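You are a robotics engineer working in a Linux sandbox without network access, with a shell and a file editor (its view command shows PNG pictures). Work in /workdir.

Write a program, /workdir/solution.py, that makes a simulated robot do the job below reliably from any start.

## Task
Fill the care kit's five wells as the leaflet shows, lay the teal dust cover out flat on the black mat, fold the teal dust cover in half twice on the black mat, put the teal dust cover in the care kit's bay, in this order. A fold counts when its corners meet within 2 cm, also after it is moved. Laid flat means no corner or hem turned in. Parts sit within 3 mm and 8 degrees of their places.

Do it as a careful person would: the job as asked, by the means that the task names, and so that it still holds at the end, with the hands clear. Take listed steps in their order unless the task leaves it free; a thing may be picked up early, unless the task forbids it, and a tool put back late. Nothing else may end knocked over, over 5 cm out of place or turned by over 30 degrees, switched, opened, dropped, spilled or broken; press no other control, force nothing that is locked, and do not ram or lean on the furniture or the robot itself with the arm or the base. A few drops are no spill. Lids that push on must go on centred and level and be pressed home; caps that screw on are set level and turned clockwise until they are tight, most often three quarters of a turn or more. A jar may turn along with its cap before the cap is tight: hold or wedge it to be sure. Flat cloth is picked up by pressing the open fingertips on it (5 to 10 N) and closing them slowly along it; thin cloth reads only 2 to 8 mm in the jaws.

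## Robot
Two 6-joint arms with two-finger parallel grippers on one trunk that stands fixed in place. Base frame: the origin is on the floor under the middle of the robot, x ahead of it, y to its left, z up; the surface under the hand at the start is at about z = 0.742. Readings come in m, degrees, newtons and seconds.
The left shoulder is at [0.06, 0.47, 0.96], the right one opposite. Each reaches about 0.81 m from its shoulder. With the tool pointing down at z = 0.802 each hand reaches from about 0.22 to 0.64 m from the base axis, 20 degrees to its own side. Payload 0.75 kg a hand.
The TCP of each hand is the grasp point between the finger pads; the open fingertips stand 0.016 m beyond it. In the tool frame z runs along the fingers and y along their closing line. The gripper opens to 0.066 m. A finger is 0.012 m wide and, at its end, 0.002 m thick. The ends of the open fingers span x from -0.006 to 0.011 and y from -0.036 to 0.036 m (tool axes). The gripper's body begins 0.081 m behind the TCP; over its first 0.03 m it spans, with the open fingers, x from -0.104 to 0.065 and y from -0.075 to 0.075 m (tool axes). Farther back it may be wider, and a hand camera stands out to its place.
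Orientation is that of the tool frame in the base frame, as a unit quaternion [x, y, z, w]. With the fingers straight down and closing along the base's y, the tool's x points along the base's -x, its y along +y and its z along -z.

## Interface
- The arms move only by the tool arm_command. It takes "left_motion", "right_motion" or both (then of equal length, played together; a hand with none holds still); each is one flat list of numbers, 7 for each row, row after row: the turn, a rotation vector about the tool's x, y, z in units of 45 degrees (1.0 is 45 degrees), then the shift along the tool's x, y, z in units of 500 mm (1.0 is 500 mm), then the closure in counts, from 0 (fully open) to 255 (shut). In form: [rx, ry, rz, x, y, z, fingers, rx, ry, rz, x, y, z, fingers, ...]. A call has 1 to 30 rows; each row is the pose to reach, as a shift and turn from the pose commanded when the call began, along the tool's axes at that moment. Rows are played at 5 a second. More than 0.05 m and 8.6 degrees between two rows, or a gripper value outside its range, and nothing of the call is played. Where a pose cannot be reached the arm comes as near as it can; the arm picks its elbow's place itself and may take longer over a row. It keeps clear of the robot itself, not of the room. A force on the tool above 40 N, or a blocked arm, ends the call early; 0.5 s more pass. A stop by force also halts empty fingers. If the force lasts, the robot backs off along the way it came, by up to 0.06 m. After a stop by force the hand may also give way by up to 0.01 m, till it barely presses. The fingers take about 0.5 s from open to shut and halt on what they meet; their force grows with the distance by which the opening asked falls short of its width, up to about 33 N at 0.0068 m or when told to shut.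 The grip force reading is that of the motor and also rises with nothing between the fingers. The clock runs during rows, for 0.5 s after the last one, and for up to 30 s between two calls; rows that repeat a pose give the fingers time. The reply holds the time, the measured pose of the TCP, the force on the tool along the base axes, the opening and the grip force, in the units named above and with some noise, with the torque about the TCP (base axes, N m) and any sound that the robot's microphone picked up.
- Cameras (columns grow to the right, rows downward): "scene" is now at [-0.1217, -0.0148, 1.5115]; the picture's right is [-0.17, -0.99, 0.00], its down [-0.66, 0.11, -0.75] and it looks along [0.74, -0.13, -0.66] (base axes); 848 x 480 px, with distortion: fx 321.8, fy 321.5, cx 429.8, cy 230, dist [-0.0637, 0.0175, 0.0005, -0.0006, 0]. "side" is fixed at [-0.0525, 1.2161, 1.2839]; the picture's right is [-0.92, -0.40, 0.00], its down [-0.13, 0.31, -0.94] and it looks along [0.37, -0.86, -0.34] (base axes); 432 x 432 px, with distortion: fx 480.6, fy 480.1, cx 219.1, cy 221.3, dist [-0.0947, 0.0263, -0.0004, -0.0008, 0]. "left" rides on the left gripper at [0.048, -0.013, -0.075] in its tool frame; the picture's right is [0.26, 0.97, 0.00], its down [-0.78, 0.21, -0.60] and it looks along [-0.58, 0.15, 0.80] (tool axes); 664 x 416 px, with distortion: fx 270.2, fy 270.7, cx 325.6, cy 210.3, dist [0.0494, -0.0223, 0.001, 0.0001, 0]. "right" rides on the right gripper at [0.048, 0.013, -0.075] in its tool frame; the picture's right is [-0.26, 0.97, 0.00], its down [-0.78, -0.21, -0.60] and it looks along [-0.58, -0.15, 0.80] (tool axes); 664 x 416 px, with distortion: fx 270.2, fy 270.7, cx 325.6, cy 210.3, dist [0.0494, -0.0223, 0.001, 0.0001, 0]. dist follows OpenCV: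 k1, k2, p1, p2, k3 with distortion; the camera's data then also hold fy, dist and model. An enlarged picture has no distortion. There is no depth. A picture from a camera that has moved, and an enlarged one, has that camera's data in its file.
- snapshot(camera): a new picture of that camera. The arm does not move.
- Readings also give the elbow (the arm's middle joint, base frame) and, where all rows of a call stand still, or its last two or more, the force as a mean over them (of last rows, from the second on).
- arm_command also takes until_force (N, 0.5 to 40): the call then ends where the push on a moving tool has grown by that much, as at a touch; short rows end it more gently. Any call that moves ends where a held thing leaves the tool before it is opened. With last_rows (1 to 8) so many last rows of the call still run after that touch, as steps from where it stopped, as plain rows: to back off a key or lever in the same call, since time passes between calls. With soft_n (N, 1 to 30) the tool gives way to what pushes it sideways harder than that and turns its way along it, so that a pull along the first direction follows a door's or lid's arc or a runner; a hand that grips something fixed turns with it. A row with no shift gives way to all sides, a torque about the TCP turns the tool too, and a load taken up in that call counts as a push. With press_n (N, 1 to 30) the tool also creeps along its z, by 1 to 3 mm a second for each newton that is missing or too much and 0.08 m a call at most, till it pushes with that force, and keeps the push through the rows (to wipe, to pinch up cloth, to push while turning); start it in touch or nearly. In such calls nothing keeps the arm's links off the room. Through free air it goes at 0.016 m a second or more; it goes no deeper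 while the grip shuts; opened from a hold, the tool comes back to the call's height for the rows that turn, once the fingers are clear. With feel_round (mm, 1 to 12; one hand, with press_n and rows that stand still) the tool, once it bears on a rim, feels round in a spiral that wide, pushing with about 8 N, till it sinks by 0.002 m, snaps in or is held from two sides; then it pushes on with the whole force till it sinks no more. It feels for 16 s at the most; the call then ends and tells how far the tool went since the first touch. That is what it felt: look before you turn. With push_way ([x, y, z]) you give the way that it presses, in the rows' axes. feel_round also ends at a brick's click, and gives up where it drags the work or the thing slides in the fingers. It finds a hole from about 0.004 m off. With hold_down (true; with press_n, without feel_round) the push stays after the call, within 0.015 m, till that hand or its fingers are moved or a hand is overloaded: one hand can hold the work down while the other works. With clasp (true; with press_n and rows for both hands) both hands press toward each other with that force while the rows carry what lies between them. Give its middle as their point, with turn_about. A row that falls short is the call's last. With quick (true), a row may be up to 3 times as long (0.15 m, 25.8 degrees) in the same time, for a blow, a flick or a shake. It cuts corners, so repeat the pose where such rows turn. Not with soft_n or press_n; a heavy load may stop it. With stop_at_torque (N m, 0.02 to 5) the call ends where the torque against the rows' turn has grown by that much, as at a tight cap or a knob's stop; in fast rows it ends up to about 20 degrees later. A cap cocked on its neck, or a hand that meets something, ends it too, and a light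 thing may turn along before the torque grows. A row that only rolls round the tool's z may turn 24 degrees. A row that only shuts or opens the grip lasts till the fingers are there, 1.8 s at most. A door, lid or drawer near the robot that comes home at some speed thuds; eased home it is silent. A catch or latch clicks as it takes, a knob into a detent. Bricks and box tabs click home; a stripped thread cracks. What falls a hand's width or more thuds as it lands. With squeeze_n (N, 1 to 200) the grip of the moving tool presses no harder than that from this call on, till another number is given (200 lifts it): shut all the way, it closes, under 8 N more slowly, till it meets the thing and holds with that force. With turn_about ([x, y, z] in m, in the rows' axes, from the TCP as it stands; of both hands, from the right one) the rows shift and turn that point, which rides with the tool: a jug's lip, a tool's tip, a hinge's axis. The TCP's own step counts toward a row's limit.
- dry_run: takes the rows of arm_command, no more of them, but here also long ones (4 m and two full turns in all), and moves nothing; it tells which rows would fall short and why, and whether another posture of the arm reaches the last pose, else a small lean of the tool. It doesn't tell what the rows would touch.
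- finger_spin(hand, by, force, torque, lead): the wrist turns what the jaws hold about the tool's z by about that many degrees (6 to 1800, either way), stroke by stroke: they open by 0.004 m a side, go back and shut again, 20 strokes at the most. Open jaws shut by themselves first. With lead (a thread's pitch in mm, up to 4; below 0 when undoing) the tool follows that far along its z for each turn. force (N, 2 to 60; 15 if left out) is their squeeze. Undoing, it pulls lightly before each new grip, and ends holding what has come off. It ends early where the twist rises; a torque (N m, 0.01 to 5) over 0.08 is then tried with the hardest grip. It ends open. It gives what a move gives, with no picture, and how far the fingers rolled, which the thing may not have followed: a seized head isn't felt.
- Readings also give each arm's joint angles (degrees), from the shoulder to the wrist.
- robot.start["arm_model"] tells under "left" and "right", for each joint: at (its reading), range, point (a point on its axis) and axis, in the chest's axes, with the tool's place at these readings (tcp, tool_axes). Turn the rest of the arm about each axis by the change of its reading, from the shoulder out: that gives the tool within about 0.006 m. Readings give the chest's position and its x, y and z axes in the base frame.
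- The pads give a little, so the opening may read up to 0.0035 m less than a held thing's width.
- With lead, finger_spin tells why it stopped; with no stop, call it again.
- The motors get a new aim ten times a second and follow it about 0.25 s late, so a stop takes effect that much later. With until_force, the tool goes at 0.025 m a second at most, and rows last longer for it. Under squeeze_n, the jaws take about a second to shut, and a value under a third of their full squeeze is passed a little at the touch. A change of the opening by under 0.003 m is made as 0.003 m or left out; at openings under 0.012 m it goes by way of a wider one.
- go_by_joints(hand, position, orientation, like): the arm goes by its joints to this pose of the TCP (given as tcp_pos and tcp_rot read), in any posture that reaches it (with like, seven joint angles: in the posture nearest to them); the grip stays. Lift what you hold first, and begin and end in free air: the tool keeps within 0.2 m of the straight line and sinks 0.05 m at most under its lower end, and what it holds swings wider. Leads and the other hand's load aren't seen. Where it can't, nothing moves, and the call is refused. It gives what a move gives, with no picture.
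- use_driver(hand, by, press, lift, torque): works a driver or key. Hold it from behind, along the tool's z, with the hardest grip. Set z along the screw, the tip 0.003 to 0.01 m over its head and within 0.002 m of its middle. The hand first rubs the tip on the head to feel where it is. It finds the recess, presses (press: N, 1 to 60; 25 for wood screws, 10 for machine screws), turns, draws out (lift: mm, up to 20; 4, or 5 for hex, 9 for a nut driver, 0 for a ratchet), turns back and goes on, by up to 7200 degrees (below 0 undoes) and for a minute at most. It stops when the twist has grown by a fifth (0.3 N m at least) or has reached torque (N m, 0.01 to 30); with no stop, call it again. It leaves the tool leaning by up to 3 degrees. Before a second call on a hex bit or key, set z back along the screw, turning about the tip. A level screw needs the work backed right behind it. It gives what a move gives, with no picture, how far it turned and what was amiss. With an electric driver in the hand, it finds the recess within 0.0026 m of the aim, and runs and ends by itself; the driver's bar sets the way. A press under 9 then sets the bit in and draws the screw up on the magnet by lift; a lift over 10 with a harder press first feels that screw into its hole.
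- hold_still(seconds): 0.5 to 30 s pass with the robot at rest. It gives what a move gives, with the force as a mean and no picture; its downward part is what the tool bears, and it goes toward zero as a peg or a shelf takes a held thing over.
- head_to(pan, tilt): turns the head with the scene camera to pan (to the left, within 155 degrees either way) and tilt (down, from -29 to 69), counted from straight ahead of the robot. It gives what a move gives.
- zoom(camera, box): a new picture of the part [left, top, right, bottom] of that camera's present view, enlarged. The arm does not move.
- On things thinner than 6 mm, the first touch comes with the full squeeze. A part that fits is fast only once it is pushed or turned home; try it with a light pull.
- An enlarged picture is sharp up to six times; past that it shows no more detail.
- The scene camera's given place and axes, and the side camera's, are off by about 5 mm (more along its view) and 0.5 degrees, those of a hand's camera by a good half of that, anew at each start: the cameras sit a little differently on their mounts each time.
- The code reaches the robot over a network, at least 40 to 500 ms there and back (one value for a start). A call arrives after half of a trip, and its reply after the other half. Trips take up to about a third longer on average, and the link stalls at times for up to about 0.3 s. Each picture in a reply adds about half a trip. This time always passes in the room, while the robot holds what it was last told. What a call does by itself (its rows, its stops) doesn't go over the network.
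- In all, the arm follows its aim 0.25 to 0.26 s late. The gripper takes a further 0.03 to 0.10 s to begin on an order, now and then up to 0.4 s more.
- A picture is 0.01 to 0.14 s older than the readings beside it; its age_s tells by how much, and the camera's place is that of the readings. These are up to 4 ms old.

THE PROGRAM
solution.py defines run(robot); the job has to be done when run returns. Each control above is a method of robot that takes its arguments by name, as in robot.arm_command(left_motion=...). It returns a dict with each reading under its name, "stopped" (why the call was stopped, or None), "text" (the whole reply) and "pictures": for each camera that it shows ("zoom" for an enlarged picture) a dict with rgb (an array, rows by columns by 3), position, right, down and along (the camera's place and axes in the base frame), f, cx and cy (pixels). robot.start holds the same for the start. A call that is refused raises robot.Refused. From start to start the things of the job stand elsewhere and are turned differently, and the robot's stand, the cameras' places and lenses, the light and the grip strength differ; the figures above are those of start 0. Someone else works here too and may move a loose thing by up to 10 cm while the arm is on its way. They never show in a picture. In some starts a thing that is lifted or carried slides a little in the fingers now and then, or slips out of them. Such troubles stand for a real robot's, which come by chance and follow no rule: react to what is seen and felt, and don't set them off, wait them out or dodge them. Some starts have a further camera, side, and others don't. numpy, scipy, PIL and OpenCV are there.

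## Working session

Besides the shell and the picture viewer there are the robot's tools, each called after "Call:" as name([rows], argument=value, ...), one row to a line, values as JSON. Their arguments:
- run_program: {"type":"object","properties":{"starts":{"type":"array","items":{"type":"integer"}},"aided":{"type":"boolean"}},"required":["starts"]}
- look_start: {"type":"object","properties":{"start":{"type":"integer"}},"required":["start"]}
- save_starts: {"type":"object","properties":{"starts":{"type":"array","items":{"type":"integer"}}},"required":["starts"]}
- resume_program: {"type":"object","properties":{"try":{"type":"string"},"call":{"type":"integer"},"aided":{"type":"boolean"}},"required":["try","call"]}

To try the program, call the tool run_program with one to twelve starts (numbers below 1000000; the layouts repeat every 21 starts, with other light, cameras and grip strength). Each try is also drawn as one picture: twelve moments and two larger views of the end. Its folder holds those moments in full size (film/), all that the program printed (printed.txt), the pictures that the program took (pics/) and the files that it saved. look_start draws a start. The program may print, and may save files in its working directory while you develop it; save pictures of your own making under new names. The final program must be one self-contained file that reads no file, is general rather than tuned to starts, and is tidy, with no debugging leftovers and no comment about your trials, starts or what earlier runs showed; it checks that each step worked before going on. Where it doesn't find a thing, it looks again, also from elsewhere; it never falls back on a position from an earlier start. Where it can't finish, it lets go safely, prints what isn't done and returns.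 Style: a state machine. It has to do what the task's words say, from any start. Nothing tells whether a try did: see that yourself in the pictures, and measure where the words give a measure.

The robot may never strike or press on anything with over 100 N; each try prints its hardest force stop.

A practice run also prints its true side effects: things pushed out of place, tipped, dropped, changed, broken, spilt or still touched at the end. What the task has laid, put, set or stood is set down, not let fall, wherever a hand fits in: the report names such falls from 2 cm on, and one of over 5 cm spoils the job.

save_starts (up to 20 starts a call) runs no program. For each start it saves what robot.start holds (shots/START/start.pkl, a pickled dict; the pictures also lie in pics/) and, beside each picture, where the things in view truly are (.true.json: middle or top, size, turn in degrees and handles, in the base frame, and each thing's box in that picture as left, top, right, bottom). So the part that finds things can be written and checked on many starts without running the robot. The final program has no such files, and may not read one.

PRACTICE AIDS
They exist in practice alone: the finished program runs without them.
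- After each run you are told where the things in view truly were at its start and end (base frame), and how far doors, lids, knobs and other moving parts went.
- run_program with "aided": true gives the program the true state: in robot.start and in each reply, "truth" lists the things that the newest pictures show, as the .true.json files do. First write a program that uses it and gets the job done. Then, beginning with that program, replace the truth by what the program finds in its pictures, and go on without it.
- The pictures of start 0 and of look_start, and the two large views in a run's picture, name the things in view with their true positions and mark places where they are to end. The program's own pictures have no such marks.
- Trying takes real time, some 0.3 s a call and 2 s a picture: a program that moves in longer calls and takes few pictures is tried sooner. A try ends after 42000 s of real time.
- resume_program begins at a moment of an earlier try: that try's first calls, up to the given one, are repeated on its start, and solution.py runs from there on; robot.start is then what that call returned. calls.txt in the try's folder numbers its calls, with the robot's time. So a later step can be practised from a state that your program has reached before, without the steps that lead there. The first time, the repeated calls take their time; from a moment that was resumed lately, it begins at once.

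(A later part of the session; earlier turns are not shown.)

```bash
cd /workdir; wc -l dev/p*.py
```

```text
   168 dev/p1_base.py
   330 dev/p2_arm.py
   181 dev/p3_survey.py
   139 dev/p4_plan.py
   238 dev/p5_items.py
   165 dev/p6_cloth.py
   119 dev/p7_moves.py
   218 dev/p7_pinch.py
    95 dev/p7_stroke.py
   359 dev/p8a_items.py
   174 dev/p8b_spread.py
   188 dev/p8c_fold.py
    12 dev/pk.py
  2386 total
```

View /workdir/pics/a.png

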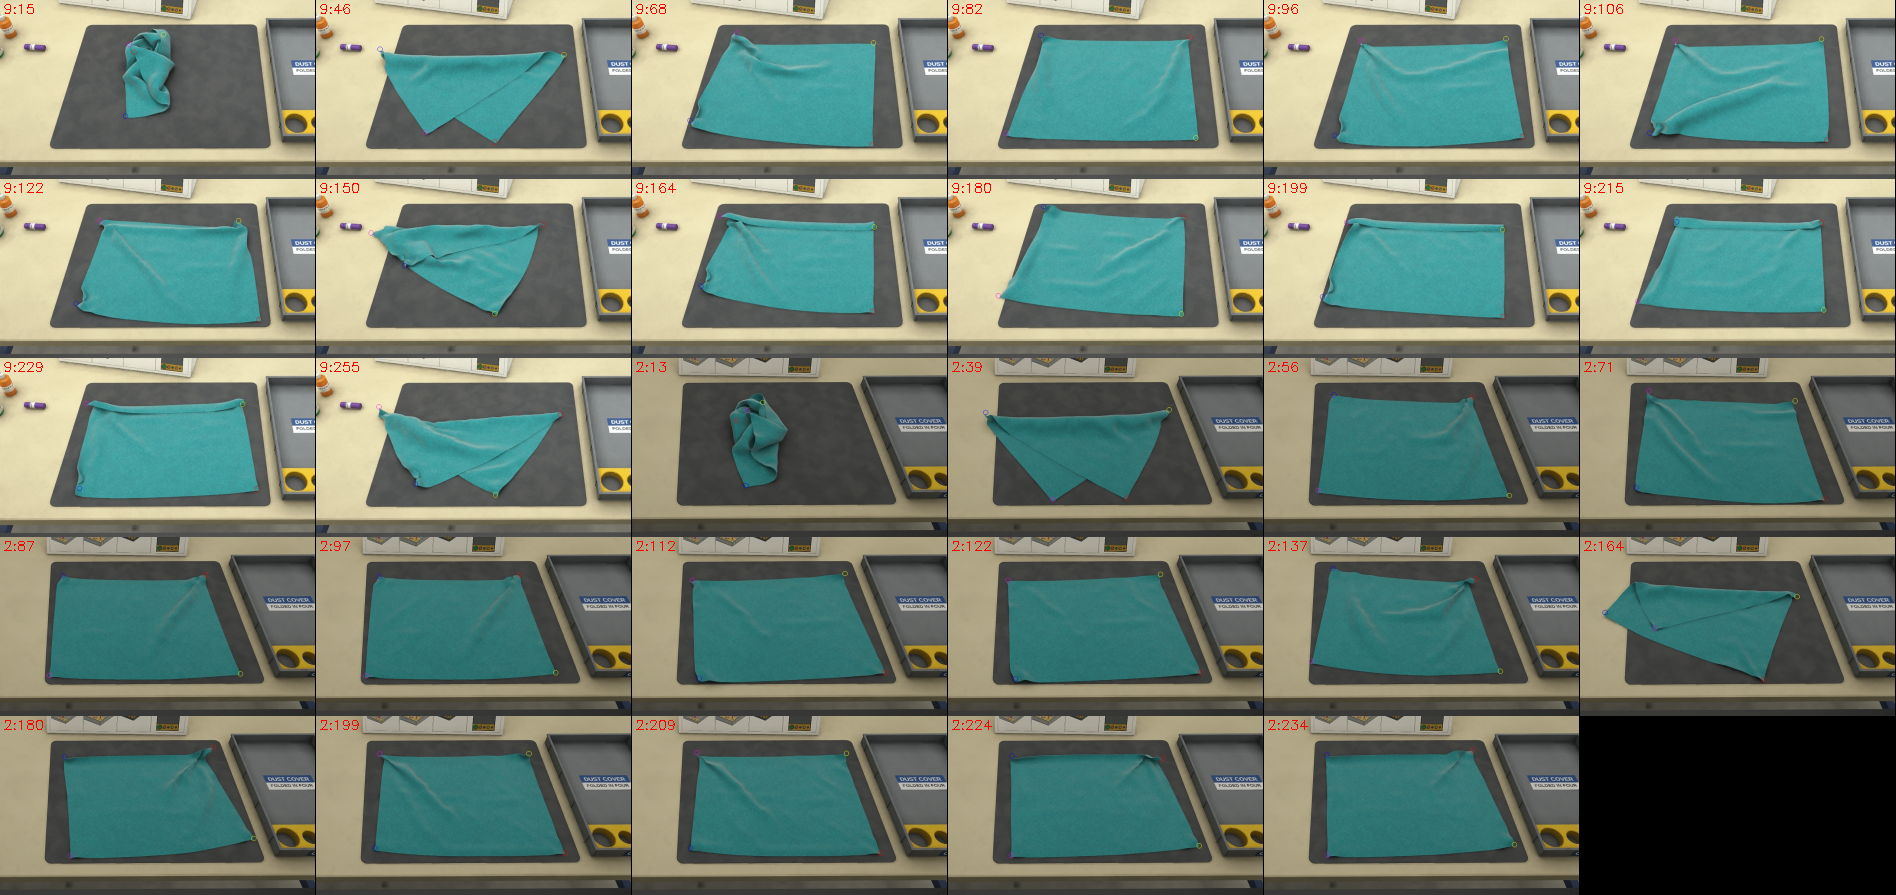

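```bash
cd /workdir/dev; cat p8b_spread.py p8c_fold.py
```

```text
    # ------------------------------------------------------------ spreading the cloth

    def see_cloth(self, tag):
        for grow in ((0.04, 0.08), (0.2, 0.45)):
            camera = self.rig.enlarge(at(self.mat.place((MAT_HALF + grow) * [[-1, -1], [1, -1], [1, 1], [-1, 1]]), MAT_Z))
            self.cloth = find_cloth(camera)
            hook("see", self, camera, tag)
            if self.cloth is not None and (self.holder or not self.cloth.cut_off):
                break
        if self.cloth is None:
            raise Trouble("the dust cover is not in sight")
        return self.cloth

    def lies_flat(self, cloth, slack):
        """True if the silhouette is the whole rectangle, on the mat and with corners no blunter than the slack."""
        if cloth.area < 0.985 * CLOTH.prod():
            return False
        corners, tips = cloth.hem_corners(), cloth.corners()
        sides = length(corners - np.roll(corners, -1, 0)) - np.tile(CLOTH, 2)
        blunt = ((corners - tips) * unit(corners - cloth.centre)).sum(1)
        print("flat?", round(cloth.area / CLOTH.prod(), 3), sides.round(3), blunt.round(3), abs(self.mat.local(tips)).max(0).round(3))
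        return sides.min() > -0.025 and blunt.max() < slack and (abs(self.mat.local(tips)) < MAT_HALF).all()

    def inspect(self):
        self.holder = None
        self.park()
        cloth = self.see_cloth("inspect")
        if self.lies_flat(cloth, 0.0115 if self.ironed else 0.022):
            return "fold_once" if self.ironed else "smooth"
        self.ironed = False
        self.rounds += 1
        hems = cloth.long_hems()
        print("hems", [round(hem[0], 2) for hem in hems])
        for doubt, *tips in hems:
            pinches = doubt < min(1.5, hems[0][0] + 0.12) and self.lays < 5 and self.plan_pair(cloth, tips)
            if pinches:
                self.lays += 1
                if not self.take(pinches):
                    return "inspect"
                self.span = HEM_SPAN
                return "lay_out"
        self.lays = 0
        return "pick_up"

    def plan_pair(self, cloth, tips):
        """Pinches for the left and the right hand at these two tips, or None."""
        pinches = {}
        for name, tip, other in zip(HANDS, tips, tips[::-1]):
            pinches[name] = plan_tip_pinch(self.rig[name], cloth, tip, self.blocks, other.point)
        if None in pinches.values():
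            return None
        gap = between_hands(*(plan.pose() for plan in pinches.values()))
        return pinches if gap > 0.02 else None

    def take(self, pinches):
        """Pinches the cloth; unless every hand gets hold of it, they all put it down again."""
        if len(pinch(self.rig, pinches, self.blocks)) == len(pinches):
            self.missed = []
            return True
        print("a pinch missed the dust cover")
        self.missed += [plan.point for plan in pinches.values()]
        self.put_down(pinches)
        return False

    def put_down(self, names):
        rig = self.rig
        held = [name for name in names if holds(rig[name])]
        if held:
            rig.move({name: [leaned(rig[name], at(rig[name].tip, MAT_Z + 0.012), rig[name].pose[1], 0.585)] for name in held}, 0.1)
        let_go(rig, dict.fromkeys(names, np.zeros(2)))

    def pick_up(self):
        """Takes the tip that looks most like a corner."""
        cloth, options = self.cloth, []
        for tip, name in itertools.product(cloth.tips, HANDS):
            plan = plan_tip_pinch(self.rig[name], cloth, tip, self.blocks)
            if plan:
                missed = sum(length(point - plan.point) < 0.03 for point in self.missed)
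                options.append((max(tip.angle, 100) / 20 + 10 * tip.clutter + 0.3 * plan.cost + missed, name, plan))
        if not options:
            raise Trouble("no hand can pinch the dust cover where it lies")
        _, name, plan = min(options, key=lambda option: option[0])
        if not self.take({name: plan}):
            return "inspect"
        self.holder = name
        return "trail"

    def trail(self):
        """Lets the cloth hang from one hand and trails it over the mat: what hung lowest is a corner."""
        rig, name = self.rig, self.holder
        arm, side, middle = rig[name], SIDE[name], self.mat.centre
        spot, direction = np.array([middle[0] - 0.1, np.clip(-0.16 * side, middle[1] - 0.17, middle[1] + 0.17)]), way(72 * side)
        azimuth, tip = azimuth_of(arm.pose[1]), arm.tip
        place = arm.shoulder[:2] + way(arm.bearing(tip)) * np.clip(length(tip[:2] - arm.shoulder[:2]), 0.36, 0.66)
        carry(rig, {name: [upright(arm, at((tip[:2] + place) / 2, max(tip[2], 0.88)), azimuth), upright(arm, at(place, 1.03), azimuth),
                           upright(arm, at((place + spot) / 2, 1.16), azimuth), upright(arm, at(spot, 1.27), arm.bearing(spot))]}, 0.18)
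        rig.wait(1.0)
        carry(rig, {name: [upright(arm, at(spot + direction * out, z), arm.bearing(spot))
                           for out, z in ((0.1, 1.2), (0.22, 1.09), (0.33, 0.99), (0.44, 0.95))]})
        self.direction = direction
        return "take_tail"

    def tail_of(self, cloth):
        tip = min(cloth.tips, key=lambda tip: tip.point @ self.direction)
        outermost = cloth.points[np.argmin(cloth.points @ self.direction)]
        return tip if (tip.point - outermost) @ self.direction < 0.015 else cloth.tip_at(outermost)

    def take_tail(self):
        """The other hand takes the end that trailed last; if it cannot, that end is to be picked up afresh."""
        rig, other = self.rig, OTHER[self.holder]
        for _ in range(3):
            cloth = self.see_cloth("tail")
            tail = self.tail_of(cloth)
            print("tail", tail, "reach", length(at(tail.point, MAT_Z) - rig[self.holder].tip))
            plan = plan_tip_pinch(rig[other], cloth, tail, self.blocks, rig[self.holder].tip)
            if plan is None or between_hands(plan.pose(), rig[self.holder].pose) < 0.03:
                break
            if pinch(rig, {other: plan}, self.blocks):
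                self.span = DIAGONAL_SPAN
                return "lay_out"
            let_go(rig, {other: -self.direction})
            self.park([other])
        self.heap(tail.point + 0.28 * self.direction)
        return "inspect"

    def heap(self, place):
        """Sets what the holding hand has down on the mat."""
        name, self.holder = self.holder, None
        arm = self.rig[name]
        place = self.mat.place(np.clip(self.mat.local(place), 0.07 - MAT_HALF, MAT_HALF - 0.07))
        carry(self.rig, {name: [upright(arm, at(place, MAT_Z + 0.04), azimuth_of(arm.pose[1]))]}, 0.16)
        let_go(self.rig, {name: np.zeros(2)}, 0.04)

    def carry_pair(self, steps, speed=0.13):
        """Both hands, pointing toward each other, through steps of (x, y, z, distance between them, dip)."""
        carry(self.rig, {name: [pointing_in(self.rig[name], [x, y + SIDE[name] * apart / 2, z], dip, -90)
                                for x, y, z, apart, dip in steps] for name in HANDS}, speed)

    def lay_out(self):
        """Draws the cloth taut between the hands, lets it down before the table, and trails it over the edge onto the mat.

        Held by a long hem, it lands flat; held by opposite corners, it lands with a long hem on top.
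        """
        rig, (x, y) = self.rig, self.mat.centre + [np.interp(self.mat.centre[1], [-0.18, -0.1], [-0.012, 0]), self.span / 2 - 0.206]
        left, right = (rig[name].tip for name in HANDS)
        middle, apart = (left + right) / 2, min(length(left - right), self.span - 0.01)
        self.carry_pair([(middle[0] / 2 + 0.19, (middle[1] + y) / 2, 0.99, apart, 75), (x - 0.13, y, 1.1, apart, 65),
                         (x - 0.21, y, 1.1, apart, 62)])
        while apart < self.span:
            apart = min(apart + 0.02, self.span)
            self.carry_pair([(x - 0.21, y, 1.1, apart, 62)], 0.05)
            reached = length(rig["left"].tip - rig["right"].tip)
            print("   stretch", round(apart, 3), round(reached, 4), rig["left"].force, rig["right"].force)
            if reached < apart - 0.006:
                apart = reached - 0.005
                break
        self.carry_pair([(x - 0.275, y, 1.08, apart, 62), (x - 0.275, y, 1.01, apart, 62)])
        hook("hung", self)
        short = 0.0 if self.span == HEM_SPAN else 0.04
        self.carry_pair([(x + ahead - short * share, y, z, apart, dip) for ahead, z, dip, share in (
            (-0.18, 0.95, 60, 0.15), (-0.08, 0.865, 60, 0.4), (0.02, 0.8, 60, 0.7), (0.07, 0.77, 58, 0.9),
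            (0.097, 0.757, 58, 1), (0.106, 0.752, 58, 1))], 0.11)
        hook("laid", self)
        draw_out(rig, HANDS)
        return "inspect"

    def smooth(self):
        """Strokes out the four corners, which curl where they were pinched."""
        corners, self.ironed = self.cloth.hem_corners(), True
        for pair in (corners[1:3], corners[[0, 3]]):
            iron(self.rig, {name: plan_stroke(self.rig, name, corner, unit(np.sign(corner - self.cloth.centre) * [1.2, 1.0]),
                                              0.052, 1, self.blocks) for name, corner in zip(HANDS, pair)}, self.blocks)
        return "inspect"

    # ------------------------------------------------------------ folding and stowing

    def see_folded(self, size, tag):
        """The cloth's outline, which has to be about a rectangle of this size."""
        self.park()
        cloth = self.see_cloth(tag)
        sides = cloth.rectangle()[2]
        if abs(sides - size).max() > 0.07 or not 0.75 < cloth.area / size.prod() < 1.45:
            raise Trouble("the dust cover has come out of its fold")
        return cloth

    def take_best(self, options):
        """Pinches in the best of these ways that keeps the hands apart; returns the pinches, or None after a miss."""
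        choices = sorted(itertools.product(*options.values()), key=lambda plans: sum(plan.cost for plan in plans))
        for plans in choices:
            if len(plans) == 1 or between_hands(plans[0].pose(), plans[1].pose(), plans[0].opening) > 0.02:
                pinches = dict(zip(options, plans))
                return pinches if self.take(pinches) else None
        raise Trouble("the hands cannot pinch the dust cover where it lies")

    def fold_once(self):
        """Both hands pinch up the line midway between the long hems, and lay the hanging halves down as one strip.

        The strip runs away from the robot, with its hems toward the hand that is to turn its near corners over.
        """
        rig, cloth = self.rig, self.cloth
        self.turner, self.ironed = "left" if self.mat.centre[1] > 0 else "right", False
        side, box, corners, options = SIDE[self.turner], cloth.box(), cloth.corners(), {}
        across, along = unit(box[1] - box[0]), unit(box[0] - box[3])
        for name, ends in zip(HANDS, (corners[:2], corners[:1:-1])):
            out = SIDE[name] * along
            hems = [cloth.edge(end - 0.06 * out, sign * across) for end, sign in zip(ends, (-1, 1))]
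            bias, inset = (0.001, FAR_INSET) if name == self.turner else (0.0, 0.014)
            middle = cloth.edge(np.mean(hems, 0) + 0.06 * out + bias * across, out)
            plans = pinch_options(rig[name], middle - inset * out, heading(across), 0.052, (1, 1), 0, self.blocks)
            options[name] = [plan for plan in plans if wrap(plan.azimuth) * side > 0]
        hook("flat", self)
        pinches = self.take_best(options)
        if pinches is None:
            return "inspect"
        hook("ridge", self, "ridge", pinches)
        crease = pinches[self.turner].point - pinches[OTHER[self.turner]].point
        self.along = way(side * STRIP_TURN)
        self.out = side * normal_of(self.along)
        start, turn = (rig["left"].tip + rig["right"].tip)[:2] / 2, side * STRIP_TURN - heading(crease)
        goal = [self.mat.centre[0] - TABLE_EDGE - OVERHANG, STRIP_ASIDE * side] - 0.143 * self.out
        goal += (0.016 + length(crease) / 2) * self.along
        carry(rig, held_path(rig, pinches, [(start, 0.1, 0)]), 0.1)
        hook("ridge", self, "half", pinches)
        for plan in pinches.values():
            plan.tilt = 0
        carry(rig, held_path(rig, pinches, [(start, 0.18, 0), ((start + goal) / 2 + 0.09 * self.out, 0.18, turn / 2),
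                                            (goal + 0.2 * self.out, 0.175, turn)]), 0.11)
        rig.wait(0.6)
        hook("pairs", self, "hanging")
        carry(rig, held_path(rig, pinches, [(goal + left * self.out, rise, turn) for left, rise in DRAPE]), 0.08)
        hook("pairs", self, "strip")
        let_go(rig, {self.turner: -self.out}, 0.04)
        return "take_corner"

    def see_corner(self, near, along, tag):
        """The strip's outer corner near this point, at the end that faces this way."""
        view = [near + ahead * along + aside * self.out for ahead in (-0.12, 0.06) for aside in (-0.19, 0.06)]
        camera = self.rig.enlarge(at(view, MAT_Z))
        cloth = find_cloth(camera, MAT_Z + 0.003)
        if cloth is None:
            raise Trouble("the dust cover is not in sight")
        corner = cloth.outer_corner(near, along, self.out)
        hook("corner", self, camera, tag, near, corner)
        return corner

    def take_corner(self):
        """One hand keeps its pinch on the crease; the other slips a finger under the two overhanging corners and grips them."""
        rig, name, side, opening = self.rig, self.turner, SIDE[self.turner], 0.058
        holder = rig[OTHER[name]]
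        corner = self.see_corner(holder.tip[:2] - 0.016 * self.along + 0.145 * self.out, -self.along, "near")
        edge = np.array([self.mat.centre[0] - TABLE_EDGE, corner[1] - side * 0.023])
        spots = [at(edge + [-outside, side * aside], MAT_Z + height) for aside, outside, height in REACH_UNDER]
        carry(rig, {holder.name: [tip_pose(holder.tip, rot(at(self.along, 0.0) * side * math.radians(16)) @ holder.pose[1])]})
        travel(rig, {name: flat_pose(spots[0] + 0.01 * UP, flat_axes(side, -110, 50), opening)}, self.blocks, opening)
        hook("eye", self, name, "eye")
        for direction in range(-106, -130, -3):
            axes = flat_axes(side, direction, 50)
            way_in = rig.trace({name: [flat_pose(spot, axes, opening) for spot in spots]}, 0.05, 36)
            if rig.allows(name, way_in[name]):
                break
        hook("note", "direction", direction)
        if not rig.follow(way_in):
            raise Trouble(f"the hand was stopped at the table's edge: {rig.stopped}")
        hook("eye", self, name, "under")
        rig.move({name: [flat_pose(spots[-1] + 0.002 * UP, axes, 0.0)]}, 0.03, opening=0.0)
        rig.jaws([name], 0.0)
        hook("eye", self, name, "shut")
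        if not holds(rig[name]):
            raise Slip("the fingers missed the dust cover's corners")
        return "fold_twice"

    def fold_twice(self):
        """Both hands turn the strip's near half over like a page, and set its corners on the far ones."""
        rig, name, side, along, out = self.rig, self.turner, SIDE[self.turner], self.along, self.out
        turner, holder = rig[name], rig[OTHER[name]]
        start, azimuth, direction = holder.tip[:2], azimuth_of(holder.pose[1]), side * heading(turner.pose[1][:, 2])
        apart = (turner.tip[:2] - start) @ out

        def turn_page(steps, speed):
            paths = {holder.name: [], name: []}
            for spot, rise, share in steps:
                lean = rot(at(along, 0.0) * side * math.radians(np.interp(share, [0, 0.5, 1], [16, 35, 12])))
                tip = at(spot, MAT_Z + rise + np.interp(share, [0.7, 1], [0, 0.013]))
                paths[holder.name].append(leaned(holder, tip, lean @ attitude(azimuth - side * min(108, 135 * share)), 0.585))
                axes = flat_axes(side, direction + (STRIP_TURN - 74 - direction) * share, 50 - 5 * share, 180 * share)
                paths[name].append(leaned(turner, at(spot + (apart + 0.004 * share) * out, MAT_Z + rise), axes, 0.585))
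            carry(rig, paths, speed)

        turn_page([(start + ahead * along - 0.09 * rise * out, rise, share) for ahead, rise, share in RAISING], 0.1)
        self.tail = self.see_corner(start + 0.285 * along + 0.145 * out, along, "tail")
        goal = self.tail - 0.018 * along - (0.017 + apart) * out
        hook("both", self, name, "top")
        turn_page([(goal + ahead * along, rise, share) for ahead, rise, share in LANDING[:4]], 0.085)
        hook("both", self, name, "hover")
        turn_page([(goal + ahead * along, rise, share) for ahead, rise, share in LANDING[4:]], 0.085)
        hook("both", self, name, "landed")
        tip, axes = turner.tip, turner.pose[1]
        back = -at(unit(axes[:2, 2]), 0.0)
        rig.move({name: [flat_pose(tip, axes, 0.016)]}, 0.02, opening=0.016)
        rig.move({name: [flat_pose(tip + 0.035 * back, axes, 0.016), flat_pose(tip + 0.05 * back + 0.05 * UP, axes, 0.016)]}, 0.05)
        rig.move({name: [tip_pose(tip + 0.08 * back + 0.14 * UP, flat_axes(side, -70, 65, 110))]})
        let_go(rig, {holder.name: -out}, 0.04)
        return "stow"

    def trail_path(self, stroke, out):
        """Poses that lead the packet by its spine, which faces this way, round toward the case and low over the rim."""
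        spot, turn, bend = stroke.pin + 0.04 * out, 270 - heading(stroke.out) % 360, 270 - heading(out) % 360
        steps = [(stroke.pin, 0.03, 0), (spot, 0.035, 0)]
        for share in (0.25, 0.5, 0.75, 1.0):
            spot = spot + 0.035 * way(heading(out) + bend * (1.1 * share + 0.2))
            steps.append((spot, 0.035 + 0.04 * share, turn * share))
        steps += [(self.kit.bay + [-0.025, aside], height, turn) for aside, height in INTO_BAY]
        return [stroke.carried(*step) for step in steps]

    def stow(self):
        """The right hand takes the packet by its spine and trails it into the bay, so that the corners stay stacked."""
        rig, cloth = self.rig, self.see_folded(PACKET, "packet")
        hook("stack", self, "mat")
        self.see_kit()
        middle, out, sides = cloth.rectangle()
        out = -out * np.sign(out[0])
        near = middle + out * (sides[1] / 2 - 0.04)
        near = np.mean([cloth.edge(near + side * sides[0] / 2, side) for side in (normal_of(out), -normal_of(out))], 0)
        spine = cloth.edge(near + 0.03 * out, out) + 0.003 * out
        stroke = plan_stroke(rig, "right", spine, out, 0.03, 4, self.blocks, lambda stroke: self.trail_path(stroke, out))
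        if not scoop(rig, stroke, self.blocks, 0.0029):
            raise Trouble("the fingers do not get hold of the whole packet")
        carry(rig, {"right": self.trail_path(stroke, out)}, 0.09)
        hook("stack", self, "laid")
        let_go(rig, {"right": np.zeros(2)}, 0.025)
        self.park()
        hook("bay", self)
        hook("stack", self, "bay")
        return None

    def unfold(self):
        """Pinches the top layer of the folded cloth, so that it falls open when lifted."""
        self.park()
        cloth, options = self.see_cloth("unfold"), []
        for corner, name, jaw_way in itertools.product(cloth.corners(), HANDS, range(0, 180, 30)):
            spot = corner + 0.055 * unit(cloth.centre - corner)
            for plan in itertools.islice(pinch_options(self.rig[name], spot, jaw_way, 0.052, (3, 3), 0, self.blocks), 1):
                missed = sum(length(point - spot) < 0.03 for point in self.missed)
                options.append((0.3 * plan.cost + missed + 20 * length(spot - self.tail), name, plan))
        if not options:
            raise Trouble("no hand can pinch the dust cover where it lies")
        _, name, plan = min(options, key=lambda option: option[0])
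        if not self.take({name: plan}):
            return "unfold"
        self.holder = name
        return "trail"

    def recover(self):
        """After a slip: trails what one hand still holds, or else looks afresh."""
        held = [name for name in HANDS if holds(self.rig[name])]
        if not held:
            self.put_down(HANDS)
            return "inspect"
        self.holder = held[0] if len(held) == 1 else self.turner or held[0]
        let_go(self.rig, {OTHER[self.holder]: np.zeros(2)})
        self.park([OTHER[self.holder]])
        return "trail"
```

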